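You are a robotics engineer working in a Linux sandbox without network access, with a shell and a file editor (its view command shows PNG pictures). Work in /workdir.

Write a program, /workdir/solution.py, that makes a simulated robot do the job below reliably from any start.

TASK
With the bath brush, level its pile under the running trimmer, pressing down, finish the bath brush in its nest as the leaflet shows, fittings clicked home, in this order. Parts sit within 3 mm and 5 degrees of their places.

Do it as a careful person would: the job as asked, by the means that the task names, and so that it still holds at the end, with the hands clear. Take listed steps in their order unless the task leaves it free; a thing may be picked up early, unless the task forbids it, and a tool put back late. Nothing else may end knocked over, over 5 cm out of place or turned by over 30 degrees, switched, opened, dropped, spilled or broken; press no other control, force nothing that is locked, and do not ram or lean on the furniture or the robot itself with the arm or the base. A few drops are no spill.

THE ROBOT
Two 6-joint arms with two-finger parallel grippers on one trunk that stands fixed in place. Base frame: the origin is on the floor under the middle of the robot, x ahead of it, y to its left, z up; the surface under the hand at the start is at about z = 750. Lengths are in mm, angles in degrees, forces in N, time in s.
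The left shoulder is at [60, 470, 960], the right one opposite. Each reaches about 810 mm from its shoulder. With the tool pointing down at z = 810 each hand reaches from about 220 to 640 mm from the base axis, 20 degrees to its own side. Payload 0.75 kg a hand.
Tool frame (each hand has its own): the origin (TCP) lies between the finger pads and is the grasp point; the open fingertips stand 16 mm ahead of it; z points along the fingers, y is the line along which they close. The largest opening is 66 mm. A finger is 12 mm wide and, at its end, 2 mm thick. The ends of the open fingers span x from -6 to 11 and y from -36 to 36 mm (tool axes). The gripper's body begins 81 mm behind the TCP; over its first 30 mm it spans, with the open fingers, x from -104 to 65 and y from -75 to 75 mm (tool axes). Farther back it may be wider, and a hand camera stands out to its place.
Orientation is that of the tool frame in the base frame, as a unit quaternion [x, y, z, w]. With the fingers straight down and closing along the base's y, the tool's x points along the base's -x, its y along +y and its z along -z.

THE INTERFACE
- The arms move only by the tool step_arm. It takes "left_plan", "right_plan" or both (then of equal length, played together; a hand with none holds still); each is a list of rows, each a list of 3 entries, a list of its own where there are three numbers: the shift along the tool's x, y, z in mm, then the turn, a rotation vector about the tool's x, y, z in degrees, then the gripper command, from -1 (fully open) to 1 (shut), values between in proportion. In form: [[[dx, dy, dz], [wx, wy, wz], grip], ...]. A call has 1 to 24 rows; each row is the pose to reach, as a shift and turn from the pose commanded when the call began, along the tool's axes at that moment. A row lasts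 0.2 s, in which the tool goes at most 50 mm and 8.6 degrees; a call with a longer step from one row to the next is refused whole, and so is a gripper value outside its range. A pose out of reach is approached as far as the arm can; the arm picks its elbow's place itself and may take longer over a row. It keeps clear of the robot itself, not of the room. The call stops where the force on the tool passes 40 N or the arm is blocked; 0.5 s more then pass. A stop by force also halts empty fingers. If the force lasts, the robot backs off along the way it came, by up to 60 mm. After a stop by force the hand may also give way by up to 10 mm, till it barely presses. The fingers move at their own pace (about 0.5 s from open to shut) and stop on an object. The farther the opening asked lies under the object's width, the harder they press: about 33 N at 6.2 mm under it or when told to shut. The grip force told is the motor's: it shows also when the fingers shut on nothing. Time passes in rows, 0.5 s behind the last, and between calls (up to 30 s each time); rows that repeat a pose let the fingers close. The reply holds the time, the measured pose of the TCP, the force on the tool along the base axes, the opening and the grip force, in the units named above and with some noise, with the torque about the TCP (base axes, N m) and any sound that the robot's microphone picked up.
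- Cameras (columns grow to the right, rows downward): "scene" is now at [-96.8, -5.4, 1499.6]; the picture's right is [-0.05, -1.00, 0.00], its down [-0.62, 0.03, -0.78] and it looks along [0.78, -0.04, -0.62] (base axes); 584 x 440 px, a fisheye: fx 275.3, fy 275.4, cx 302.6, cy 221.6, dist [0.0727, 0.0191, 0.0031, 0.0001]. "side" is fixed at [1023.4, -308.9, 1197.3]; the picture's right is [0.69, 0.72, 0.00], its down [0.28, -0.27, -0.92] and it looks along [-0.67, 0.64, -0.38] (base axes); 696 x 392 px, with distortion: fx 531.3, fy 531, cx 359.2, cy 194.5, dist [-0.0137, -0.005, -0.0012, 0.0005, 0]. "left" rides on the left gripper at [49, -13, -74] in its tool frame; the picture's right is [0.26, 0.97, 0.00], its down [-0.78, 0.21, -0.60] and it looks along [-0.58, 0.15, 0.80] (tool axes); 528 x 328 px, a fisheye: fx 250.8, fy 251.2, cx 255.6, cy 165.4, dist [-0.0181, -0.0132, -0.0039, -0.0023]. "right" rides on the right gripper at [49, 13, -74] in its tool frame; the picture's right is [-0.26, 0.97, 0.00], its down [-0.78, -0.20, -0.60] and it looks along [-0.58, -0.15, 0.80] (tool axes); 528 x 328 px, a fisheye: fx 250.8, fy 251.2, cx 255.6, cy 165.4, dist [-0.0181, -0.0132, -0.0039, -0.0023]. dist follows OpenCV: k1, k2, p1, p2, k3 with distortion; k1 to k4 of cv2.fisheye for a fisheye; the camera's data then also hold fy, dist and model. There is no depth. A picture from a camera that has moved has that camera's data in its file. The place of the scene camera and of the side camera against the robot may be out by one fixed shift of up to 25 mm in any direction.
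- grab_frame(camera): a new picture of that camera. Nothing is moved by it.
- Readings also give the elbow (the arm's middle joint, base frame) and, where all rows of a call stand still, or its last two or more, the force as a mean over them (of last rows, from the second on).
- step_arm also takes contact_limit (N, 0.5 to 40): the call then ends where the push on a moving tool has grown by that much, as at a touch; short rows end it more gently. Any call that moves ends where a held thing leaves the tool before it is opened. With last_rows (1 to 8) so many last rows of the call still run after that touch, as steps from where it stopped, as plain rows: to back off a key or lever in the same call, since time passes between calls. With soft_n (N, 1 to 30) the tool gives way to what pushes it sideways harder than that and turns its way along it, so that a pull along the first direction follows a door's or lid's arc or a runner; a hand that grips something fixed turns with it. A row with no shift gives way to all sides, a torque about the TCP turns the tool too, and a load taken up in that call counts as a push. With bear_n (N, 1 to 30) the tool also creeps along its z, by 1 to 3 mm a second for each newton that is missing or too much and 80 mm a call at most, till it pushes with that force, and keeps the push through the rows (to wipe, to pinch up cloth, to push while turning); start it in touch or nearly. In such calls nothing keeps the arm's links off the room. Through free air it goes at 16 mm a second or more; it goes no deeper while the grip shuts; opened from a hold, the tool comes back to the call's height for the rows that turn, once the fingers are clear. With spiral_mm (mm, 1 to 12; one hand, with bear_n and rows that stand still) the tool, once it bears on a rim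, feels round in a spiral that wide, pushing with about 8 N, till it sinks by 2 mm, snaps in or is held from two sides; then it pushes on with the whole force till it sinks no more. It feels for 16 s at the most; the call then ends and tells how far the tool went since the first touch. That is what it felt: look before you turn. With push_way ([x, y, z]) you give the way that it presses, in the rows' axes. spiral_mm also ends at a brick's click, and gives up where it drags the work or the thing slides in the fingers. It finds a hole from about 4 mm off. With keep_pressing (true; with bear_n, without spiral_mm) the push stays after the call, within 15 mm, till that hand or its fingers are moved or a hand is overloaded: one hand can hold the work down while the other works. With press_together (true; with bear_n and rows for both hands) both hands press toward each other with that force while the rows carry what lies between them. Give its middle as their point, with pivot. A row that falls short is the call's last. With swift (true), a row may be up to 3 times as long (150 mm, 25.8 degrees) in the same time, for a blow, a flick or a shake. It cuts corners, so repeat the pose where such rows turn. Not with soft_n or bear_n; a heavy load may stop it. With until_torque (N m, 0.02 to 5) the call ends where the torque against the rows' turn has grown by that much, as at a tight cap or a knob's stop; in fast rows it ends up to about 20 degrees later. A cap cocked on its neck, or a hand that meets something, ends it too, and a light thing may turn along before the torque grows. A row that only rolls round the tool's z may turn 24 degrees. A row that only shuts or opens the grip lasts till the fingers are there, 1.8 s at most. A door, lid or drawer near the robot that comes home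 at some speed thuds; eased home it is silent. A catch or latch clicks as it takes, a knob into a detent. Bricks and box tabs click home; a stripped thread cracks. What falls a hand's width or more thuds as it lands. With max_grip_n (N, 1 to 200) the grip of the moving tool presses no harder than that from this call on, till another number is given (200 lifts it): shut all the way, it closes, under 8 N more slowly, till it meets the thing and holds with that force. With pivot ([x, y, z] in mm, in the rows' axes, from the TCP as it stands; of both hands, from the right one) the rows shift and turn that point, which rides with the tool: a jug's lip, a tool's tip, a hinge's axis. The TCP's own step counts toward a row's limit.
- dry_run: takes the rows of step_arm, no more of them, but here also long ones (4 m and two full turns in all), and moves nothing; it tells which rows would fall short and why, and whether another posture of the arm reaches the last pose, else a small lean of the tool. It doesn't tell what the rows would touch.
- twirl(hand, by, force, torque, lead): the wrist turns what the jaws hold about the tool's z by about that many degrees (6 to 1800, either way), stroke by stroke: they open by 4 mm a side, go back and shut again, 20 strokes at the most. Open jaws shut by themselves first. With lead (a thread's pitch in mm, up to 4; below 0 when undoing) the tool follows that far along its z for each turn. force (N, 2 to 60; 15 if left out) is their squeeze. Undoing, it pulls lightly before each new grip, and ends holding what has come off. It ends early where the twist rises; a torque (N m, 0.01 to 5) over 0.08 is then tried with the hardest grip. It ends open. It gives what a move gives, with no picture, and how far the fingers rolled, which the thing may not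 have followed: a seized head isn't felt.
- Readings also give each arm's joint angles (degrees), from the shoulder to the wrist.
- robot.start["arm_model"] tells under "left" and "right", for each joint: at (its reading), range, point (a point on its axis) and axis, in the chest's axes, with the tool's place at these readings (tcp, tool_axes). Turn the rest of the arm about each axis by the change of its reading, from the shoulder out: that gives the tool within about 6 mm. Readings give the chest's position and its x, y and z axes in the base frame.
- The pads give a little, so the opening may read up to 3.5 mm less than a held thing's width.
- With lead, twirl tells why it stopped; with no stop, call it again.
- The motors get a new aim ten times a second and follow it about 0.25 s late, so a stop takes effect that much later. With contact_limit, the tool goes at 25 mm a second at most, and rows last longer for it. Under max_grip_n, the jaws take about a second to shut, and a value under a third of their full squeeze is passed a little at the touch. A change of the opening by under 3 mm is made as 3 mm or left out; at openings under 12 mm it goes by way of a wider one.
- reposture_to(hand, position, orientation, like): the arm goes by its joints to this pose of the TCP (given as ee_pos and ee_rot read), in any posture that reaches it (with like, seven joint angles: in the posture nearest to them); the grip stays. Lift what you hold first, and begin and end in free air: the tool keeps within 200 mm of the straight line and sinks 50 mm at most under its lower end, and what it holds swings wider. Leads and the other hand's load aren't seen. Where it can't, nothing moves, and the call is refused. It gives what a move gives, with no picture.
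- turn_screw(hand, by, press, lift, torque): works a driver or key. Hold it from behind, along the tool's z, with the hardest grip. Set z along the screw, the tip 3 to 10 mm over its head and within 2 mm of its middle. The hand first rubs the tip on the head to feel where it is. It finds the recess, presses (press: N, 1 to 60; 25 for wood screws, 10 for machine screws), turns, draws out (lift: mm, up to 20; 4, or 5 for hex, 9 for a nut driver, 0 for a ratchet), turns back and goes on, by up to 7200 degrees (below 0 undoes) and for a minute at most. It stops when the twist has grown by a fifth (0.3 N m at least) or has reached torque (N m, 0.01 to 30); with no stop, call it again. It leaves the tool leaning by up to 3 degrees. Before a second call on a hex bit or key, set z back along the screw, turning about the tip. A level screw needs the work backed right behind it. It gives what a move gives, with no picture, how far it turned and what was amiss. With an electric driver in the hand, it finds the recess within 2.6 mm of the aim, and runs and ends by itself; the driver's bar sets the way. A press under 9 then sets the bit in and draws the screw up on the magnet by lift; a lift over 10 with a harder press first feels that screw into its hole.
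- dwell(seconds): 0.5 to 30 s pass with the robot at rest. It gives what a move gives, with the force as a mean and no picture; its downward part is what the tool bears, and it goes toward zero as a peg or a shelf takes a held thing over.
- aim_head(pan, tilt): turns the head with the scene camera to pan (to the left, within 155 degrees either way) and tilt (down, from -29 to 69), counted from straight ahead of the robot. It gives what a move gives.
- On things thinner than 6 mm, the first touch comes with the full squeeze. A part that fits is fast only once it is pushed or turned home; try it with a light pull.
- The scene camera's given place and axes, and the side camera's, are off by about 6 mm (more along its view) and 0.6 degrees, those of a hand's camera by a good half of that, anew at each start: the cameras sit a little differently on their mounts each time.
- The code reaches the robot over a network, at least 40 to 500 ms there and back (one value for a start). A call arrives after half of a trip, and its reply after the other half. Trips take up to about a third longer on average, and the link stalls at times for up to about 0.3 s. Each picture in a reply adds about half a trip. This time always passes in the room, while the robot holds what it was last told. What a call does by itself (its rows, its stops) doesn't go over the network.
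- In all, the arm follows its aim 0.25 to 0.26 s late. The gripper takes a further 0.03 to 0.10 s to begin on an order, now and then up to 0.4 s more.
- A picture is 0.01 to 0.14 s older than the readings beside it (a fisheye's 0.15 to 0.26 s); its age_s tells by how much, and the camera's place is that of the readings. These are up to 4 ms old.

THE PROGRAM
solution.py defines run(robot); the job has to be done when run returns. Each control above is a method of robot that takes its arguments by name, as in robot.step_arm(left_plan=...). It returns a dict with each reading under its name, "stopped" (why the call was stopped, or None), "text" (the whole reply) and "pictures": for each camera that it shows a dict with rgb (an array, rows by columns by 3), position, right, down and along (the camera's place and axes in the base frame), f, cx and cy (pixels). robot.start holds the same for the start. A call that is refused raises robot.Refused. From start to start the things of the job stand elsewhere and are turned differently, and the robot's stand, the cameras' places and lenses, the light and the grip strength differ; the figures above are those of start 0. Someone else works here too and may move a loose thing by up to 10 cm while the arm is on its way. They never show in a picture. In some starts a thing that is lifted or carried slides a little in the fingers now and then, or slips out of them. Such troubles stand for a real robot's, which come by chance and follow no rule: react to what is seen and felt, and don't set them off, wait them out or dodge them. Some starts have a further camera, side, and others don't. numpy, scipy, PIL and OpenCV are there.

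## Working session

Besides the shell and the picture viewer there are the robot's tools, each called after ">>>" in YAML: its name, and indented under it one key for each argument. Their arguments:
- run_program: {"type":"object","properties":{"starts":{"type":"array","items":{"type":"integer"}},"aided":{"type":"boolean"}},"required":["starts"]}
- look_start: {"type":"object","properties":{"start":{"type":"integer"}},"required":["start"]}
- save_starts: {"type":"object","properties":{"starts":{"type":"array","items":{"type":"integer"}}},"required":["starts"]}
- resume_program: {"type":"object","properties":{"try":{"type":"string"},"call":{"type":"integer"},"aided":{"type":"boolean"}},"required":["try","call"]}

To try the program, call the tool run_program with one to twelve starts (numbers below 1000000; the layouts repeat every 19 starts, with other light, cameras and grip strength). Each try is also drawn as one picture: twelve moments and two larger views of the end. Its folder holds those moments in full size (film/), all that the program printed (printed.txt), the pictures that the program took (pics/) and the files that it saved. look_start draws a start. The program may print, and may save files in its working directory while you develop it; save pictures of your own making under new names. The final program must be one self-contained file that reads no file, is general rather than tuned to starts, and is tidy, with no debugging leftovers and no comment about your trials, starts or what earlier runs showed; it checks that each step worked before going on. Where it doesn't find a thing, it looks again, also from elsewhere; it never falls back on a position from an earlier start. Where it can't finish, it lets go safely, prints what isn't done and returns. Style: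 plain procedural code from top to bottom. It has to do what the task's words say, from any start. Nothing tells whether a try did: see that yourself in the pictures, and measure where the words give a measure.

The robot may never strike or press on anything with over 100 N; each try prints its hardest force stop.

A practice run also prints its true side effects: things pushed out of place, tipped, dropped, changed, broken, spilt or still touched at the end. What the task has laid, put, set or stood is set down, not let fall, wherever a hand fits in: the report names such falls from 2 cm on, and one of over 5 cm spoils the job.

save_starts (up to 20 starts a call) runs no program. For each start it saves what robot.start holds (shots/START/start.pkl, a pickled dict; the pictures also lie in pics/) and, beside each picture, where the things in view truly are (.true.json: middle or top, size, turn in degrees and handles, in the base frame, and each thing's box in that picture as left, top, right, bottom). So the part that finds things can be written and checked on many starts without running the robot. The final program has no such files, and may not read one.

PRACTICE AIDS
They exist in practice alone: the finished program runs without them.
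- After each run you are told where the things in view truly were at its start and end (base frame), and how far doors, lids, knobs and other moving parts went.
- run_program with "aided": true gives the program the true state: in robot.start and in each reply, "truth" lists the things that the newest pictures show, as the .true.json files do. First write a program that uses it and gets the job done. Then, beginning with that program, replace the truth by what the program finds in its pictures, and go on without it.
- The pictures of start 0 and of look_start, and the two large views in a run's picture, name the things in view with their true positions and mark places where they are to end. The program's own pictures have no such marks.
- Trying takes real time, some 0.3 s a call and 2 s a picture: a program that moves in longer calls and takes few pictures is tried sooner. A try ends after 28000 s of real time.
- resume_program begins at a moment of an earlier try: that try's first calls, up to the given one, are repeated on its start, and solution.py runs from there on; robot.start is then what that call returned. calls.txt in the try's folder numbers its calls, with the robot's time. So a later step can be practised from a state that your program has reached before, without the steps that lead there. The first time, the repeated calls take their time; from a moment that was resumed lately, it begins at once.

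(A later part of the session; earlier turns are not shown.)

```bash
cd /workdir && cat src/p1_shapes.py src/p2_see.py
```

```text
"""Level the pile of a bath brush under the trimmer, then finish the brush in its nest.

Wire models of the things are fitted to the edges in the pictures. One Kalman filter holds
their poses together with the errors of the arms and cameras. The arms are moved by their
joints, with sag, friction and the wanted push added to each command.
Lengths are in mm, angles in degrees and forces in N; a pose is a 4 x 4 matrix.
"""
import cv2
import numpy as np
from numpy.linalg import inv, norm
from scipy.spatial import ConvexHull
from scipy.spatial.transform import Rotation as Rot

RAD = np.pi / 180
HANDS = ('left', 'right')
SIDE = {'left': -1.0, 'right': 1.0}
BENCH_Z, BOARD_Z, TRIMMER_Z = 750.0, 766.0, 990.0
S = {}  # all that is known during a run


class Trouble(Exception):
    """A step cannot be done."""


class Lost(Trouble):
    """A part is not where it should be."""


# ---------------------------------------------------------------- poses

def frame(p=(0, 0, 0), R=np.eye(3)):
    p = np.asarray(p, float)
    T = np.zeros(np.broadcast_shapes(p.shape[:-1], R.shape[:-2]) + (4, 4))
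    T[..., :3, :3], T[..., :3, 3], T[..., 3, 3] = R, p, 1
    return T


def turn(axes, *angles):
    angles = np.stack(np.broadcast_arrays(*angles), -1).astype(float)
    R = Rot.from_euler(axes, angles.reshape(-1, len(axes)), degrees=True).as_matrix()
    return frame(R=R.reshape(angles.shape[:-1] + (3, 3)))


def flat(x=0.0, y=0.0, z=0.0, yaw=0.0):
    return frame(np.stack(np.broadcast_arrays(x, y, z), -1)) @ turn('Z', yaw)


def up(dz):
    return flat(z=dz)


def nudge(d):
    return frame(d[:3], Rot.from_rotvec(d[3:] * RAD).as_matrix())


def gap(T):
    return np.r_[T[:3, 3], Rot.from_matrix(T[:3, :3]).as_rotvec() / RAD]


def put(T, P):
    return np.asarray(P, float) @ T[:3, :3].T + T[:3, 3]


def heading(v):
    return np.arctan2(v[1], v[0]) / RAD


def lean(T):
    return np.arccos(np.clip(T[..., 2, 2], -1, 1)) / RAD


def grid(*values):
    return [a.ravel() for a in np.meshgrid(*values)]


def adjoint(T):
    """Takes a small motion in the axes of T to the axes that T is given in."""
    A = np.zeros((6, 6))
    A[:3, :3] = A[3:, 3:] = T[:3, :3]
    A[:3, 3:] = np.cross(T[:3, 3], T[:3, :3].T).T * RAD
    return A


# ---------------------------------------------------------------- shapes

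def ring(r, z, x=0.0, y=0.0, n=32):
    a = np.arange(n) * 2 * np.pi / n
    return np.c_[x + r * np.cos(a), y + r * np.sin(a), np.full(n, float(z))]


def rect(x0, x1, y0, y1, z):
    return np.array([[x0, y0, z], [x1, y0, z], [x1, y1, z], [x0, y1, z]], float)


def solid(tone, *points):
    """A convex body. Its outline is sought in that tone; with no tone it only hides others."""
    v = np.vstack(points).astype(float)
    hull = ConvexHull(v)
    edges, faces = [], []
    for f, (corners, neighbours) in enumerate(zip(hull.simplices, hull.neighbors)):
        for k, g in enumerate(neighbours):
            if g > f and hull.equations[f, :3] @ hull.equations[g, :3] < 0.99999:
                edges.append(np.delete(corners, k))
                faces.append(hull.equations[[f, g]])
    planes = np.unique(hull.equations.round(4), axis=0)
    return dict(tone=tone, v=v, e=np.array(edges), faces=np.array(faces), planes=planes)


def box(tone, x0, x1, y0, y1, z0, z1):
    return solid(tone, rect(x0, x1, y0, y1, z0), rect(x0, x1, y0, y1, z1))


def post(tone, r, z0, z1, x=0.0, y=0.0, n=32):
    return solid(tone, ring(r, z0, x, y, n), ring(r, z1, x, y, n))


def mark(tone, v, closed=True):
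    """A line or the rim of a hole on a face."""
    i = np.arange(len(v) if closed else len(v) - 1)
    return dict(tone=tone, v=v, e=np.c_[i, (i + 1) % len(v)])


def finger(side):
    """A finger, from the middle of its tip's inner edge."""
    tip = [[5.05, 0, 0], [-5.05, 0, 0], [5.05, 1, 0], [-5.05, 1, 0],
           [8.12, 1.62, -15], [8.12, 7.32, -15], [-10.27, 1.39, -15], [-10.27, 5.2, -15]]
    blade = [[8.5, 1.2, -14.6], [8.5, 7.7, -14.6], [-10.7, 1, -14.6], [-10.7, 5.6, -14.6],
             [15.5, 5.5, -50.8], [15.5, 22.4, -50.8], [-28.7, 6.3, -67.8], [-28.7, 20, -67.8]]
    knuckle = [ring(8.6, y, 14.7, -66.8, 12)[:, [0, 2, 1]] for y in (5, 26)]
    knuckle.append([[13.7, 4, -47], [13.7, 20, -47], [-10, 4, -52], [-30.4, 5, -66], [-30.4, 26, -66]])
    mirror = np.array([1, side, 1])
    return [solid('dark', mirror * tip), solid(None, mirror * blade), solid(None, mirror * np.vstack(knuckle)),
            box(None, -21, 17, 5 * side, 26 * side, -97, -67)]


NEST = flat(-165.1, -54.8)
PINS = put(NEST, [(x, side * y, 0) for x, y in ((-33.8, 33.7), (33.8, 33.7), (165.6, 22.6)) for side in (-1, 1)])
HANDLE_END, HANDLE_TOP = 195.5, 18.0
PAD_X, GRIP_X, RIVET_PITCH, EYELET_X = 64.0, 124.3, 27.5, 181.6
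TABLE = np.array([[-231.8, -107, 0], [-245.8, 35.5, 0], [-135.6, 132.2, 0], [146, 133.7, 0], [143, -83, 0]])
CARD = np.array([[0, -208, 4], [0, 208, 4], [151, 208, 264], [151, -208, 264]])

# What the things look like. The origin of a loose part is the middle of its foot (the brush:
# of its head), that of the board lies in its top, that of the trimmer on its table under the drum.
LOOKS = {
    'finger -': finger(-1),
    'finger +': finger(1),
    'board': [box('wood', -229, 229, -109, 109, -16, 0), box('dark', 74.7, 214.5, -4.8, 89.9, 0, 8),
              mark('line', put(NEST, ring(41.7, 0.4, n=64))),
              mark('line', put(NEST, rect(38, 194.6, -16.7, 16.7, 0.4)), closed=False)]
             + [post('grey', 3.6, 0, 7, x, y) for x, y, _ in PINS],
    'brush': [box('blue', 38, 195.1, -16.7, 16.7, 0, HANDLE_TOP), post('blue', 41.6, 0, 18),
              solid(None, ring(38, 16), ring(47, 46)),
              mark('dark', ring(3.8, HANDLE_TOP, PAD_X)), mark('dark', ring(5.45, HANDLE_TOP, EYELET_X))]
             + [mark('dark', ring(3.0, HANDLE_TOP, GRIP_X + k * RIVET_PITCH)) for k in (-1, 0, 1)],
    'grip': [box('brown', -41.6, 41.6, -12, 12, 0, 11)]
            + [mark('dark', ring(3.25, 11, k * RIVET_PITCH)) for k in (-1, 0, 1)],
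    'rivet': [post('brass', 5.7, 22.8, 27.6), post('any', 3.0, 0, 22.8), mark('brass', ring(5.7, 27.6))],
    'pad': [post('red', 9.7, 11.7, 19.5), post('red', 3.5, 0, 11.7)],
    'eyelet': [post('any', 9, 17.3, 22.4), post('any', 5.3, 0, 17.3),
               mark('dark', ring(3.1, 22.4)), mark('grey', ring(9.05, 22.4))],
    'loop': [solid('light', *[ring(8.8 + 2.2 * np.cos(a), 2.2 * np.sin(a), 0, 24.5)[:, [0, 2, 1]]
                              for a in np.linspace(-np.pi / 2, np.pi / 2, 7)]),
             post('light', 5.85, 14, 16), post('light', 3, 0, 14)],
    'trimmer': [solid('any', TABLE, TABLE - (0, 0, 5)),
                solid('dark', *[ring(20, y, 0, 54)[:, [0, 2, 1]] for y in (-66, 66)]),
                box('dark', -34, 25, -84, 84, 76, 104.5), box('light', -65.8, 23, -105, 88, 104.5, 111.7),
                box('any', -131.7, 130, 126.2, 203, 27.8, 85), post('red', 10.6, -185, 146.5, -109.5, 177.3),
                box('green', -128.8, 130, 145.5, 212.5, 146.5, 167.7), post('green', 36, -186, -6, -28.7, 4),
                post('green', 90, 20.7, 153, -12.4, 318.3), post('dark', 84.6, -120, 20.7, -12.4, 318.3),
                solid('green', *[ring(r, z, 9.3, 177.8) for r, z in ((62, 237), (66, 243), (62, 249))]),
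                solid('dark', *[ring(15.3, x, 13.6, 218)[:, [2, 0, 1]] for x in (159, 167)]),
                post(None, 44, -240, -56, -285, 132.5)],
    'leaflet': [solid('light', CARD, CARD + (2, 0, -1))],
}

# What the arms have to keep clear of. The stacks of brushes stand at the trimmer's foot.
BULK = {
    'room': [box(None, -900, 2000, -2000, 2000, 0, BENCH_Z), box(None, -400, 175, -700, 700, 0, 836),
             box(None, -200, -20, -90, 90, 0, 1600)]
            + [post(None, 85, 0, 1000, 60, y, 8) for y in (-470, 470)],
    'board': [box(None, -230, 230, -110, 110, -40, 0), box(None, 75, 215, -5, 90, -20, 8)]
             + [post(None, 4, -20, 7, x, y, 8) for x, y, _ in PINS],
    'leaflet': [solid(None, CARD, CARD * (1.15, 1, 0))],
    'trimmer': [solid(None, TABLE, TABLE - (0, 0, 12)), box(None, -66, 30, -110, 130, 80, 115),
                box(None, -131, 130, 126, 205, 28, 250), box(None, -170, -131, 132, 187, 58, 66),
                post(None, 13, -240, 28, -105, 176, 8), post(None, 98, -240, 160, -12, 318, 8),
                post(None, 48, -240, -56, -285, 132.5, 8), post(None, 48, -240, -104, -289, 318, 8),
                post(None, 48, -240, -194, -335, 8, 8), box(None, -235, 200, -420, 420, -240, -150)],
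    'brush': [post(None, 48, 0, 46, n=8), box(None, 0, 196, -17, 17, 0, HANDLE_TOP)],
    'grip': [box(None, -42, 42, -12, 12, 0, 11)],
    'rivet': [post(None, 6, 0, 28, n=8)],
    'pad': [post(None, 10, 0, 20, n=8)],
    'eyelet': [post(None, 9, 0, 23, n=8)],
    'loop': [box(None, -11, 11, -5, 5, 0, 36)],
}

# Where the parts are first looked for, in the axes of the board.
LAID_OUT = {'brush': (-164.5, 52.4), 'grip': (144.8, -54.8), 'rivet 1': (95, 15), 'rivet 2': (145, 15),
            'rivet 3': (195, 15), 'pad': (95, 70), 'eyelet': (145, 70), 'loop': (195, 70)}


def kind(name):
    return name[-8:] if 'finger' in name else name.split()[0]


# ---------------------------------------------------------------- edges in a picture

TONES = {'any': (0, 0, 0), 'line': (0, 0, 0), 'dark': (-.5, -.5, -.5), 'light': (.3, .5, .7),
         'blue': (-1, 0, 1), 'wood': (1, 0, -1), 'brown': (0, -1, -.6), 'red': (1, -1, 0),
         'brass': (0, 1, -1), 'green': (-1.5, 1.5, 0), 'grey': (-1, 0, 1.3)}


def bend(pic, t):
    k, t2 = pic['dist'], np.minimum(t * t, 1.8)
    return 1 + t2 * (k[0] + t2 * (k[1] + t2 * (k[2] + t2 * k[3])))


def project(pic, X):
    """Pixels of points given in the axes of a fisheye camera."""
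    r = np.hypot(X[..., 0], X[..., 1]) + 1e-9
    t = np.minimum(np.arctan2(r, X[..., 2]), 1.35)
    d = t * bend(pic, t) / r
    return np.stack([pic['f'] * X[..., 0] * d + pic['cx'], pic['fy'] * X[..., 1] * d + pic['cy']], -1)


def on_level(pic, uv, z):
    """Where the rays of pixels meet the level z."""
    x, y = (uv[..., 0] - pic['cx']) / pic['f'], (uv[..., 1] - pic['cy']) / pic['fy']
    t = d = np.hypot(x, y) + 1e-9
    for _ in range(10):
        t = d / bend(pic, t)
    T = world(pic['camera'])
    ray = np.stack([x / d * np.sin(t), y / d * np.sin(t), np.cos(t)], -1) @ T[:3, :3].T
    return T[:3, 3] + ray * (z - T[2, 3]) / np.minimum(ray[..., 2:], -1e-3)


def hidden(part, eye, P):
    normals = part['planes'][:, :3]
    a, b = normals @ eye + part['planes'][:, 3] + 0.15, (P - eye) @ normals.T
    t = -a / np.where(b == 0, 1e-9, b)
    return np.where(b < 0, t, 0).max(1) < np.where(b >= 0, t, 1).min(1, initial=1)


def contour(pic, part, T):
    """Points 4 pixels apart on the contour of a part, with their pixels and outward normals."""
    v, e, eye = put(T, part['v']), part['e'], inv(T)[:, 3]
    if 'faces' in part:
        front = part['faces'] @ eye > 0
        e = e[front[:, 0] != front[:, 1]]
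    t = np.linspace(0, 1, 17)[:, None]
    fine = v[e[:, 0], None] * (1 - t) + v[e[:, 1], None] * t
    fine /= norm(fine, axis=2, keepdims=True)
    arc = np.r_[0, np.cumsum(norm(np.diff(fine, axis=1), axis=2))] * pic['f']
    t, i = np.modf(np.interp(np.arange(2, arc[-1], 4), arc, np.arange(len(arc)) / 16))
    a, b = v[e[i.astype(int)].T]
    X = a + (b - a) * t[:, None]
    uv = project(pic, X)
    n = (project(pic, X + (b - a) * 1e-3) - uv)[:, ::-1] * (1, -1)
    inward = project(pic, X + (v.mean(0) - X) * 1e-3) - uv
    n *= np.where((inward * n).sum(1) > 0, -1, 1)[:, None] / (norm(n, axis=1)[:, None] + 1e-12)
    return X, uv, n


def outline(pic, names):
    """The points of the named things' contours that should show in the picture."""
    back = inv(world(pic['camera']))
    poses = {name: back @ world(name) for name in S['shown']}
    rows = []
    for name in names:
        for part in LOOKS[kind(name)]:
            if part['tone']:
                X, uv, n = contour(pic, part, poses[name])
                rows.append((X, uv, n) + tuple(np.full(len(X), a) for a in (name, part['tone'], len(rows))))
    o = dict(zip(('X', 'uv', 'n', 'name', 'tone', 'part'), map(np.concatenate, zip(*rows))))
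    size = np.array(pic['rgb'].shape[1::-1])
    ok = (o['X'][:, 2] > 0.58 * norm(o['X'], axis=1)) & ((o['uv'] > 4) & (o['uv'] < size - 5)).all(1)
    for name, T in poses.items():
        T = inv(T)
        P = put(T, o['X'])
        for part in LOOKS[kind(name)]:
            if 'planes' in part:
                ok[ok] = ~hidden(part, T[:3, 3], P[ok])
    return {key: value[ok] for key, value in o.items()}


def edges(pic, o, reach):
    """For each point of an outline: how far out the best edge lies (pixels), and how clear it is."""
    s = np.arange(-reach - 2, reach + 2.01, 0.5)
    profile = 0
    for k in (-1.5, 0, 1.5):
        m = np.float32((o['uv'] + o['n'][:, ::-1] * (k, -k))[:, None] + s[:, None] * o['n'][:, None])
        profile = profile + cv2.remap(pic['smooth'], m, None, cv2.INTER_LINEAR, borderMode=cv2.BORDER_REPLICATE) / 3
    fall, s = profile[:, 2:-6] - profile[:, 6:-2], s[5:-5]
    sig = (fall * np.array([TONES[tone] for tone in o['tone']])[:, None]).sum(2)
    plain, line = o['tone'] == 'any', o['tone'] == 'line'
    sig[plain] = norm(fall[plain], axis=2)
    light = profile[line].sum(2)
    sig[line] = np.minimum(light[:, :-8], light[:, 8:]) - light[:, 4:-4]
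    sig /= profile.mean((1, 2))[:, None] + 30
    a, b, c = sig[:, :-2], sig[:, 1:-1], sig[:, 2:]
    merit = np.sqrt(np.maximum(b, 0)) * ((b >= a) & (b > c)) * np.exp(-0.5 * (s / reach) ** 2)
    best = np.arange(len(merit)), merit.argmax(1)
    a, b, c = a[best], b[best], c[best]
    off = s[best[1]] + 0.25 * np.clip((a - c) / np.minimum(a - 2 * b + c, -1e-9), -1, 1)
    return off, np.clip((b - 0.04) / 0.10, 0, 1) * (merit[best] > 0)


def nearness(pic, tone):
    """Half-size maps for 12 directions: how near an edge of that tone lies."""
    if tone not in pic:
        img = cv2.GaussianBlur(pic['smooth'], (0, 0), 0.7)
        level = cv2.blur(img.mean(2), (9, 9)) + 30
        g = img.mean(2) if tone in ('any', 'line') else img @ np.float32(TONES[tone])
        gx, gy, xx, xy, yy = (cv2.Sobel(g, -1, *order) / level for order in ((1, 0), (0, 1), (2, 0), (1, 1), (0, 2)))
        maps = []
        for u, v, _ in ring(1, 0, n=12).tolist():
            m = -gx * u - gy * v
            if tone == 'line':
                m = 2 * (xx * u * u + 2 * xy * u * v + yy * v * v) - abs(m)
            else:
                m = (abs(m) if tone == 'any' else m) - abs(gx * v - gy * u)
            m = cv2.dilate(np.clip((m - 0.08) / 0.2, 0, 1), np.ones((5, 5)))[::2, ::2]
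            m = cv2.GaussianBlur(m, (0, 0), 1.3) - 0.6 * cv2.blur(m, (17, 17))
            maps.append(np.pad(m[1:-1, 1:-1], 1))
        pic[tone] = np.array(maps)
    return pic[tone]


def search(pic, o, T, spread, n=1000):
    """The motion (in the axes T, drawn with that covariance) that lays an outline best on the edges."""
    rng = S['rng']
    some = rng.permutation(len(o['X']))[:150]
    tones, tone = np.unique(o['tone'][some], return_inverse=True)
    maps = np.array([nearness(pic, t) for t in tones])
    way = np.round(heading(o['n'][some].T) / 30).astype(int) % 12
    P, root = put(inv(T), o['X'][some]), np.linalg.cholesky(spread)
    draws = np.vstack([np.zeros(6), rng.normal(size=(2 * n, 6))])
    for k in range(6):
        d = draws @ root.T
        R = T[:3, :3] @ Rot.from_rotvec(d[:, 3:] * RAD).as_matrix()
        X = np.float32(P @ R.transpose(0, 2, 1) + put(T, d[:, :3])[:, None])
        uv = np.clip(project(pic, X) / 2 + 0.5, 0, np.array(maps.shape[:1:-1]) - 1).astype(int)
        merit = maps[tone, way, uv[..., 1], uv[..., 0]].mean(1) - 0.003 * (draws ** 2).sum(1)
        best = draws[np.argsort(-merit)[:40]]
        draws = np.vstack([best, rng.choice(best, n) + rng.normal(size=(n, 6)) * 0.5 * 0.62 ** k])
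    return root @ best[0]


# ---------------------------------------------------------------- what is where

def place(name, parent, T, sd=(0,) * 6):
    """Enter a pose in the filter, or start it afresh: T in its parent's axes, unsure by sd in its own."""
    if name in S['nodes']:
        at = S['nodes'][name]['at']
    else:
        at = slice(len(S['x']), len(S['x']) + 6)
        S['x'], S['cov'] = np.pad(S['x'], (0, 6)), np.pad(S['cov'], (0, 6))
    S['nodes'][name] = dict(parent=parent, T=T, at=at)
    S['x'][at] = S['cov'][at] = S['cov'][:, at] = 0
    doubt(name, sd)
    if kind(name) in LOOKS and name not in S['shown']:
        S['shown'].append(name)


def doubt(name, sd, keep=1.0):
    at = S['nodes'][name]['at']
    S['x'][at] *= keep
    S['cov'][at] *= keep
    S['cov'][:, at] *= keep
    S['cov'][at, at] += np.diag(np.square(sd))


def belief():
    return {key: S[key].copy() for key in ('nodes', 'x', 'cov', 'shown')}


def restore(kept):
    S.update({key: value.copy() for key, value in kept.items()})


def local(name):
    node = S['nodes'][name]
    x = S['x'][node['at']]
    if name.endswith('joints'):
        return arm(kind(name), S['q'][kind(name)] + x)
    return node['T'] @ nudge(x)


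def world(name):
    return np.eye(4) if name == 'room' else world(S['nodes'][name]['parent']) @ local(name)


def between(a, b):
    return inv(world(a)) @ world(b)


def rides_on(name, other):
    return name == other or name != 'room' and rides_on(S['nodes'][name]['parent'], other)


def twists(name):
    """How the pose moves, in the room's axes, with each entry of the filter's state."""
    if name == 'room':
        return np.zeros((6, len(S['x'])))
    node = S['nodes'][name]
    J, A = twists(node['parent']), adjoint(world(name))
    if name.endswith('joints'):
        A = A @ jacobian(kind(name), S['q'][kind(name)] + S['x'][node['at']])
    J[:, node['at']] = A
    return J


def align(pic, name, n=1000):
    """Lay a thing, with all that rides on it, roughly on the picture."""
    o = outline(pic, [other for other in S['shown'] if rides_on(other, name)])
    if len(o['X']) >= 8:
        J = adjoint(inv(world(name))) @ (twists(name) - twists(pic['camera']))
        spread = J @ S['cov'] @ J.T + 1e-6 * np.eye(6)
        d = search(pic, o, between(pic['camera'], name), spread, n)
        S['x'] += S['cov'] @ J.T @ np.linalg.solve(spread, d)


def fit(pic, names=None, rough=None, n=1000, loosen=(0,) * 6, reach=6):
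    """Update the filter from a picture. Tells for each thing what share of its outline was found."""
    names, prior, cov = names or S['shown'], S['x'].copy(), S['cov']
    if rough:
        align(pic, rough, n)
        doubt(rough, loosen)
    for reach in [r for r in (8, 6, 4, 3, 2, 2) if rough or r <= reach]:
        o = outline(pic, names)
        if len(o['X']) < 8:
            S['x'] = prior
            return dict.fromkeys(names, 0.0)
        off, clear = edges(pic, o, reach)
        g = np.stack([((project(pic, o['X'] + e / 100) - o['uv']) * o['n']).sum(1) * 100 for e in np.eye(3)], 1)
        G = np.c_[g, np.cross(o['X'], g) * RAD] @ adjoint(inv(world(pic['camera'])))
        weight = clear / (1 + (off / (0.3 * reach)) ** 2) / max(1, reach / 3) ** 2
        weight /= 1 + np.bincount(o['part'])[o['part']] / 25
        A, b, eye = np.zeros_like(cov), 0, twists(pic['camera'])
        for name in np.unique(o['name']):
            m, J = o['name'] == name, twists(name) - eye
            A += J.T @ (G[m].T * weight[m] @ G[m]) @ J
            b = b + J.T @ (G[m].T * weight[m] @ off[m])
        after = np.linalg.solve(np.eye(len(cov)) + cov @ A, cov)
        S['x'] = prior + after @ (b + A @ (S['x'] - prior))
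    S['cov'] = (after + after.T) / 2
    found = clear * (abs(off) < 1.3)
    return {name: found[o['name'] == name].sum() / max(8, (o['name'] == name).sum()) for name in names}


def camera_pose(pic):
    axes = np.array([pic['right'], pic['down'], pic['along']], float).T
    return frame(pic['position'], Rot.from_matrix(axes).as_matrix())


def picture(camera):
    pic = dict(S['robot'].grab_frame(camera=camera)['pictures'][camera], camera=camera + ' camera')
    pic['dist'] = [float(k) for k in pic['dist']]
    pic['smooth'] = cv2.GaussianBlur(np.float32(pic['rgb']), (0, 0), 0.7)
    if camera in HANDS:
        note_pose(camera, camera_pose(pic) @ inv(frame(TIPS) @ S['nodes'][pic['camera']]['T']), S['q'][camera])
    else:
        S['nodes'][pic['camera']]['T'] = camera_pose(pic)
    return pic


def patches(pic, colour, z):
    """The largest patches of a colour, as poses on the level z with x along their length."""
    img = pic['smooth']
    bright = img[img.sum(2) > np.percentile(img.sum(2), 75)]
    r, g, b = (img / np.median(bright, axis=0)).transpose(2, 0, 1)
    mask = {'wood': (r > 1.9 * b) & (g > 0.6 * r) & (r > 0.45), 'blue': (b > 1.35 * r + 0.03) & (b > 1.15 * g),
            'green': (g > 1.3 * r + 0.02) & (g > 0.95 * b)}[colour]
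    _, label, stats, _ = cv2.connectedComponentsWithStats(
        cv2.morphologyEx(np.uint8(mask), cv2.MORPH_OPEN, np.ones((3, 3))))
    poses = []
    for k in 1 + np.argsort(-stats[1:, cv2.CC_STAT_AREA])[:4]:
        P = on_level(pic, np.argwhere(label == k)[:, ::-1], z)
        middle, (length, width), yaw = cv2.minAreaRect(np.float32(P[:, :2]))
        poses.append(flat(*middle, z, yaw + 90 * (width > length)))
    return poses


def seek(pic, name, guesses, sd, enough, parent='room', n=1000):
    """Try a thing at several poses and keep the one that fits best. Tells how well."""
    before, best, best_share = belief(), None, -1
    for T in guesses:
        place(name, parent, inv(world(parent)) @ T, sd)
        share = fit(pic, [name], name, n, 5 * np.array(sd))[name]
        if share > best_share:
            best, best_share = belief(), share
        restore(before)
        if share > enough:
            break
    restore(best or before)
    return best_share
```

```bash
cd /workdir && cat src/p3_move.py src/p4_start.py
```

```text
# ---------------------------------------------------------------- the arms

UPPER, FORE, WRIST, KINK = 305.85, 300.0, 199.7, 11.23
LOW = np.array([-170, -95, 27, -80, -60, -165.0])
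HIGH = np.array([170, 70, 160, 80, 122, 165.0])
STIFF = np.array([43, 265, 227, 10.6, 37, 10.4]) * 1000 * RAD  # N mm for each degree off the command
STICK = np.array([0.32, 0.6, 0.52, 0.15, 0.13, 0.25])  # degrees that friction holds a joint back
TIPS = np.array([4.7, 0, 13.6])  # from the TCP to the middle of the fingertips, the origin of a hand


def arm(h, q):
    """The tool in the axes of the shoulder, for one set of joint angles or many."""
    q, s = np.moveaxis(q, -1, 0), SIDE[h]
    return (turn('ZY', s * q[0], q[1] + KINK) @ up(UPPER) @ turn('Y', q[2] - KINK) @ up(FORE)
            @ turn('ZYZ', s * q[3], q[4], s * q[5]) @ up(WRIST))


def jacobian(h, q):
    return np.array([gap(T) for T in inv(arm(h, q)) @ arm(h, q + np.eye(6) / 100)]).T * 100


def misreading(h):
    return S['x'][S['nodes'][h + ' joints']['at']]


def hand_at(h, q):
    """Where the hand truly is when its joints read q."""
    return world(h + ' shoulder') @ arm(h, q + misreading(h)) @ between(h + ' joints', h)


def joints_for(h, T):
    """What the joints have to read for the hand to be truly at T (one pose or many)."""
    T = inv(world(h + ' shoulder')) @ T @ between(h, h + ' joints')
    x, y, z = np.moveaxis(T[..., :3, 3] - WRIST * T[..., :3, 2], -1, 0)
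    stretched = (UPPER + FORE) * np.cos((LOW[2] + misreading(h)[2] - KINK) * RAD / 2)
    d = np.clip(np.sqrt(x * x + y * y + z * z), 10, stretched)
    waist, slope = heading((x, y)), heading((z, np.hypot(x, y)))
    u = np.arccos((UPPER ** 2 + d * d - FORE ** 2) / (2 * UPPER * d)) / RAD
    f = np.arccos((FORE ** 2 + d * d - UPPER ** 2) / (2 * FORE * d)) / RAD
    M, s = inv(turn('ZY', waist, slope + f)) @ T, SIDE[h]
    # A nearly straight wrist does not swing sideways; the waist makes up for that.
    a, b = M[..., 0, 2], M[..., 1, 2]
    roll = heading((a * a + 0.03 * np.exp(-25 * a * a), a * b))
    M = turn('Z', -roll) @ M
    waist = waist + heading((norm(T[..., :2, 3], axis=-1), WRIST * M[..., 1, 2]))
    q = [s * waist, slope - u - KINK, u + f + KINK, s * roll,
         heading((M[..., 2, 2], M[..., 0, 2])), s * heading((M[..., 1, 1], M[..., 1, 0]))]
    return np.stack(q, -1) - misreading(h)


def strain(q):
    """By how many degrees the joints lie outside their working range."""
    return (np.maximum(LOW - q, 0) + np.maximum(q - HIGH, 0)).sum(-1)


def shortfall(h, q, T):
    """By how much the joint angles q miss the pose T or their working range."""
    return strain(q) + norm((hand_at(h, q) - T)[..., :3, :] * (20, 20, 20, 1), axis=(-2, -1))


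def give(h, q, force, point=TIPS):
    """How far the joints yield to a force (room axes) at a point of the tool."""
    f = arm(h, q + misreading(h))[:3, :3].T @ force
    return np.r_[f / RAD, np.cross(point, f)] @ jacobian(h, q + misreading(h)) / STIFF


def poised(h, q):
    """The command under which the joints rest at q, bent by the weight of the arm and its load."""
    upper, fore = np.sin((q[1] + KINK) * RAD), np.sin((q[1] + q[2]) * RAD)
    sag = np.array([0, 0.85 * upper + 0.25 * fore, 0.3 * fore, 0, 0, 0]) + give(h, q, (0, 0, -3), (-15, 0, -90))
    if held(h) == 'brush':
        sag += give(h, q, (0, 0, -1.2), put(between(h + ' joints', 'brush'), (55, 0, 10)))
    return q - sag - S['lag'][h]


def note_pose(h, T, q):
    """Take over a reading of the tool's pose; it is finer than the joints' own readings q."""
    J, w = jacobian(h, q), np.array([1, 1, 1, 0.3, 0.3, 0.3])
    miss = gap(inv(S['nodes'][h + ' shoulder']['T'] @ arm(h, q)) @ T)
    q = q + np.linalg.solve(J.T * w @ J + 0.02 * np.eye(6), J.T * w @ miss)
    keep = np.exp(-norm(q - S['q'].get(h, q)) / 60 - 0.01)
    doubt(h, np.sqrt(1 - keep ** 2) * np.array([1, 1, 1, 0.25, 0.25, 0.25]), keep)
    S['q'][h] = q


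def note(reply):
    S['reply'] = reply
    heard = reply['text'].partition('heard')[2].partition('\n')[0]
    S['clicked'] |= 'snap' in heard or 'click' in heard
    for h in HANDS:
        T = frame(reply[h + '_ee_pos'], Rot.from_quat(reply[h + '_ee_rot']).as_matrix())
        note_pose(h, T, np.delete(reply[h + '_joint angles'], 2))
        for sign, side in (('-', -1), ('+', 1)):
            place(f'{h} finger {sign}', h, flat(y=side * width(h) / 2), (0.1, 0.4, 0.1, 0.2, 0.1, 0.1))


def width(h):
    return S['reply'][h + '_width']


def held(h):
    return next((name for name in LAID_OUT if S['nodes'].get(name, {}).get('parent') == h), None)


def play(h, commands, **options):
    """Send joint commands, one for each row. False if the arm was stopped."""
    aims = [S['aim'][h]]
    for q in commands:
        step = gap(inv(arm(h, aims[-1])) @ arm(h, q))
        aims += list(np.linspace(aims[-1], q, 2 + int(max(norm(step[:3]) / 48, norm(step[3:]) / 8.3)))[1:])
    for i in range(0, len(aims) - 1, 24):
        poses = arm(h, np.array(aims[i:i + 25]))
        rows = [[d[:3].tolist(), d[3:].tolist(), S['grip'][h]] for d in map(gap, inv(poses[0]) @ poses[1:])]
        note(S['robot'].step_arm(**{h + '_plan': rows}, **options))
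        if S['reply']['stopped'] or 'out of reach' in S['reply']['text'] or 'bear_n' in options:
            S['aim'][h] = S['q'][h]
            S['adrift'].add(h)
            return False
    S['aim'][h] = aims[-1]
    return True


def anchor(h):
    """Rows count from the last command, which a stop changes: set it anew, in free air."""
    if h in S['adrift']:
        S['adrift'].remove(h)
        S['aim'][h] = poised(h, S['q'][h])
        T = S['nodes'][h + ' shoulder']['T'] @ arm(h, S['aim'][h])
        note(S['robot'].reposture_to(hand=h, position=T[:3, 3].tolist(), like=list(S['reply'][h + '_joint angles']),
                                     orientation=Rot.from_matrix(T[:3, :3]).as_quat().tolist()))


def paced(h, path, speed):
    """A joint path cut into rows that start and end softly; speed is a share of the fastest."""
    T = arm(h, path)
    turned = Rot.from_matrix((inv(T[:-1]) @ T[1:])[:, :3, :3]).magnitude() / RAD
    step = np.max([norm(np.diff(T[:, :3, 3], axis=0), axis=1) / 42, turned / 7.5,
                   abs(np.diff(path, axis=0)).max(1) / 9], axis=0)
    done = np.r_[0, np.cumsum(step / speed + 1e-6)]
    pace = np.ones(1) if done[-1] < 0.5 else np.r_[0.5, np.ones(int(done[-1] - 0.25)), 0.55, 0.2]
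    at = np.cumsum(pace) / pace.sum() * done[-1]
    return np.stack([np.interp(at, done, joint) for joint in path.T], 1)


def drive(h, path, speed=1.0, push=(0, 0, 0), learn=0.0):
    """Make the joints read along the path, while the fingertips push with a force (room axes).

    In free air, the share learn of the miss goes to correct later commands.
    """
    last, way, commands = S['q'][h], np.zeros(6), []
    rows = paced(h, np.vstack([last, path]), speed)
    S['lag'][h] *= np.exp(-abs(rows[-1] - last) / 80)
    for q in rows:
        moved = abs(q - last) > 0.05
        way, last = np.where(moved, np.sign(q - last), way), np.where(moved, q, last)
        commands.append(poised(h, q) + STICK * way + give(h, q, push))
    free = play(h, commands + commands[-1:])
    if free:
        S['lag'][h] += learn * np.clip(S['q'][h] - rows[-1], -0.8, 0.8) * abs(way)
    return free


def press(h, q, force):
    """Bear down on what the hand touches when its joints read q."""
    load = give(h, q, (0, 0, -force))
    aim = poised(h, q) + load + STICK * np.tanh(load / 0.3)
    return play(h, np.linspace(S['aim'][h], aim, 4)[[1, 2, 3, 3]])


def line(h, *poses):
    """The joint path that takes the hand straight from pose to pose."""
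    start, steps = world(h), []
    for T in poses:
        steps += [start @ nudge(gap(inv(start) @ T) * t) for t in np.linspace(0.1, 1, 10)]
        start = T
    path = joints_for(h, np.array(steps))
    if shortfall(h, path, np.array(steps)).max() > strain(S['q'][h]) + 20:
        raise Trouble(f'the {h} arm cannot reach')
    return path


def settle(h, T, within, tries=3):
    """Correct the hand till it stands at T."""
    for _ in range(tries):
        path = line(h, T)
        miss = gap(inv(hand_at(h, path[-1])) @ world(h))
        if norm(miss * (1, 1, 1, 0.4, 0.4, 0.6)) < within or not drive(h, path, 0.3, learn=0.3):
            break


def lift(h, by):
    drive(h, line(h, up(by) @ world(h)), 0.4)
    anchor(h)


def jaws(h, opening):
    """Open or shut the fingers, with no push left on the arm."""
    S['grip'][h] = float(np.clip(1 - opening / 33, -1, 1))
    play(h, [poised(h, S['q'][h])] * 3)


# ---------------------------------------------------------------- keeping clear

FINGER_BALLS = np.array([[2.5, 1, -3, 3], [-2.5, 1, -3, 3], [4, 3, -13, 4], [-5, 3, -13, 4], [5, 7, -25, 6],
                         [-8, 6, -25, 6], [6, 11, -39, 8], [-11, 9, -39, 8], [8, 15, -56, 12], [-15, 13, -56, 11],
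                         [11, 15, -70, 13], [-17, 15, -70, 13], [-2, 15, -87, 20]])
BODY_BALLS = np.array([[-4, y, -110, 23] for y in (-58, -30, 0, 30, 58)] + [[-6, 0, z, 30] for z in (-143, -178)]
                      + [[-87, 0, -117, 31], [-54, 0, -138, 22]], float)
PART_BALLS = {'brush': [[x, y, z, 14] for z in (14, 33) for x, y, _ in ring(31, 0, n=8)]
                       + [[x, y, 9, 9] for x in range(57, 196, 26) for y in (-8, 8)],
              'grip': [[x, y, 5.5, 5.5] for x in (-36, 0, 36) for y in (-7, 7)]}


def obstacles(without=None, above=0):
    """The faces of all bulk in the room that reaches above a level, ten for each body."""
    bodies = []
    for name in ['room'] + S['shown']:
        if name != without and not any(rides_on(name, h) for h in HANDS):
            T = world(name)
            bodies += [np.resize(part['planes'], (10, 4)) @ inv(T) for part in BULK[kind(name)]
                       if put(T, part['v'])[:, 2].max() > above]
    return np.float32(bodies).transpose(1, 0, 2)


def hand_balls(h, opening, name=None, T=None):
    """Balls (x, y, z, radius) that fill the hand, and the part that it holds at T."""
    one = FINGER_BALLS + (0, opening / 2, 0, 0)
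    balls = [BODY_BALLS, one, one * (1, -1, 1, 1), [[47, 14 * SIDE[h], -97, 14]]]
    if name:
        part = np.array(PART_BALLS.get(name, [[0, 0, 4, 4]]), float)
        balls.append(np.c_[put(T, part[:, :3]), part[:, 3]])
    return np.vstack(balls)


def room_round(T, balls, faces):
    """The least room round the balls, for each of many poses."""
    P = np.float32((T @ np.c_[balls[:, :3], np.ones(len(balls))].T).transpose(1, 0, 2).reshape(4, -1))
    outside = faces[0] @ P
    for face in faces[1:]:
        np.maximum(outside, face @ P, out=outside)
    return (outside.min(0).reshape(len(T), -1) - balls[:, 3]).min(1)


def clearance(h, q, balls, faces):
    """The least room round the hand and the forearm, for each of many sets of joint angles."""
    waist, shoulder, elbow = (q + misreading(h)).T[:3]
    forearm = (world(h + ' shoulder') @ turn('ZY', SIDE[h] * waist, shoulder + KINK) @ up(UPPER)
               @ turn('Y', elbow - KINK))
    along = np.array([[0, y, z, 21 if z else 32] for z in range(0, 301, 30) for y in (-14, 14)])
    return np.minimum(room_round(hand_at(h, q), balls, faces), room_round(forearm, along, faces))


def route(h, start, goal):
    """A joint path, bent as far as is needed to keep clear of the room."""
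    name, t = held(h), np.linspace(0, 1, 25)
    opening = max(width(h), 33 * (1 - S['grip'][h]))
    balls, faces = hand_balls(h, opening, name, name and local(name)), obstacles()
    straight = np.linspace(start, goal, len(t))
    waves = np.sin(np.pi * np.outer(t, (1, 2, 3))) / (1, 2, 3)
    ends = clearance(h, straight[[0, -1]], balls, faces)
    climb = min(150, norm(goal - start))
    wanted = np.minimum(25, np.minimum(ends[0] + climb * t, ends[1] + climb * (1 - t)) - 2)
    bends = np.zeros((1, 3, 6))
    for k in range(20):
        paths = straight + waves @ bends
        short = np.maximum(wanted - clearance(h, paths.reshape(-1, 6), balls, faces).reshape(-1, len(t)), 0)
        cost = norm(np.diff(paths, axis=1), axis=2).sum(1) + (short ** 2).sum(1) / 3 + 10 * strain(paths).sum(1)
        order = np.argsort(cost)[:5]
        if short[order[0]].max() < 5 and (k == 0 or k > 4):
            break
        fresh = S['rng'].normal(size=(45, 3, 6)) * (1, 1, 1, 0, 1, 0.5) * (2 + climb / 12) * 0.88 ** k
        bends = np.vstack([bends[order], S['rng'].choice(bends[order], 45) + fresh])
    if (wanted - short[order[0]]).min() < min(3, ends.min() - 5):
        raise Trouble(f'no free way for the {h} arm')
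    return paths[order[0]]


def travel(h, T, speed=1.0):
    """Go to a pose through free air."""
    goal = joints_for(h, T)
    if shortfall(h, goal, T) > 20:
        raise Trouble(f'the {h} arm cannot reach')
    anchor(h)
    if not drive(h, route(h, S['q'][h], goal), speed, learn=0.3):
        raise Trouble(f'the {h} arm was stopped on its way')


# ---------------------------------------------------------------- the first look round

REST = np.array([75, -30, 108, 0, 95, 30.0])


def wake(robot):
    """Start the filter, draw both arms back, and learn how the hands' cameras see the fingers."""
    S.update(robot=robot, nodes={}, x=np.zeros(0), cov=np.zeros((0, 0)), shown=[], q={}, aim={}, adrift=set(HANDS),
             grip=dict.fromkeys(HANDS, -1.0), lag={h: np.zeros(6) for h in HANDS}, clicked=False,
             rng=np.random.default_rng(0))
    start = robot.start
    place('scene camera', 'room', camera_pose(start['pictures']['scene']), (14, 14, 14, 0.5, 0.5, 0.5))
    for h in HANDS:
        hand = frame(start[h + '_ee_pos'], Rot.from_quat(start[h + '_ee_rot']).as_matrix()) @ frame(TIPS)
        place(h + ' shoulder', 'room', flat(60, -470 * SIDE[h], 960), (2, 2, 2, 0.2, 0.2, 0))
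        place(h + ' joints', h + ' shoulder', None, (1.3, 1.5, 2.5, 2.8, 2.5, 3))
        place(h + ' flange', h + ' joints', frame(TIPS), (1.2, 1.2, 1.5, 0.3, 0.3, 0))
        place(h, h + ' flange', np.eye(4), (1, 1, 1, 0.25, 0.25, 0.25))
        place(h + ' camera', h, inv(hand) @ camera_pose(start['pictures'][h]), (2.3, 2.3, 4.8, 0.3, 0.3, 0.3))
    note(start)
    for h in HANDS:
        # The joints' errors largely cancel at the fingertips.
        J = (adjoint(inv(world(h))) @ twists(h))[:3]
        S['cov'] -= S['cov'] @ J.T @ inv(J @ S['cov'] @ J.T + 50 * np.eye(3)) @ J @ S['cov']
        see_fingers(h)


def see_fingers(h):
    """The fingers' edges are those that stay while the arm draws back and the background changes."""
    anchor(h)
    pics, path = [picture(h)], [S['q'][h] - (0, 10, 0, 0, 0, 0)]
    for pitch in (65, 5, 35, REST[4]):
        drive(h, path + [np.r_[REST[:4], pitch, REST[5]]])
        pics, path = pics + [picture(h)], []
    lasting = np.mean([np.maximum(nearness(pic, 'any'), nearness(pic, 'grey')) for pic in pics], 0)
    align(dict(pics[0], dark=lasting), h, 3000)
    if max(min(fit(pic, [h + ' finger -', h + ' finger +'], reach=3).values()) for pic in pics) < 0.3:
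        raise Trouble(f'the {h} camera does not show the fingers')
    doubt(h + ' camera', (0.3, 0.3, 0.6, 0, 0, 0))


def rest(h):
    if abs(S['q'][h] - REST).max() > 5:
        travel(h, hand_at(h, REST))


def survey():
    """Find the board, the trimmer and the leaflet with the head's camera."""
    for pan, tilt in ((12, 44), (0, 52), (28, 40), (-20, 44)):
        note(S['robot'].aim_head(pan=pan, tilt=tilt))
        before, pic = belief(), picture('scene')
        boards = [T @ turn('Z', yaw) for T in patches(pic, 'wood', BOARD_Z) for yaw in (0, 180)]
        if seek(pic, 'board', boards, (15, 15, 0, 0, 0, 3), 0.72) > 0.45:
            trimmers = [flat(*T[:2, 3] - (0, y), TRIMMER_Z)
                        for T in patches(pic, 'green', TRIMMER_Z + 60) for y in (270, 190)]
            if seek(pic, 'trimmer', trimmers, (45, 45, 1, 0.1, 0.1, 4), 0.5, n=2000) > 0.42:
                break
        restore(before)
    else:
        raise Trouble('the board or the trimmer is not to be seen')
    x, y = world('board')[:2, 3]
    beside = flat(x - 95, y + 500, BENCH_Z)
    if seek(pic, 'leaflet', [beside] * 2, (25, 30, 0, 0, 0, 5), 0.5) < 0.25:
        place('leaflet', 'room', beside @ flat(y=-20))
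    for name, spot in LAID_OUT.items():
        place(name, 'board', flat(*spot), (1, 1, 0.1, 0.1, 0.1, 1))
    fit(pic, [name for name in S['shown'] if 'finger' not in name])
    for h in HANDS:
        fit(picture(h), rough='board')
```

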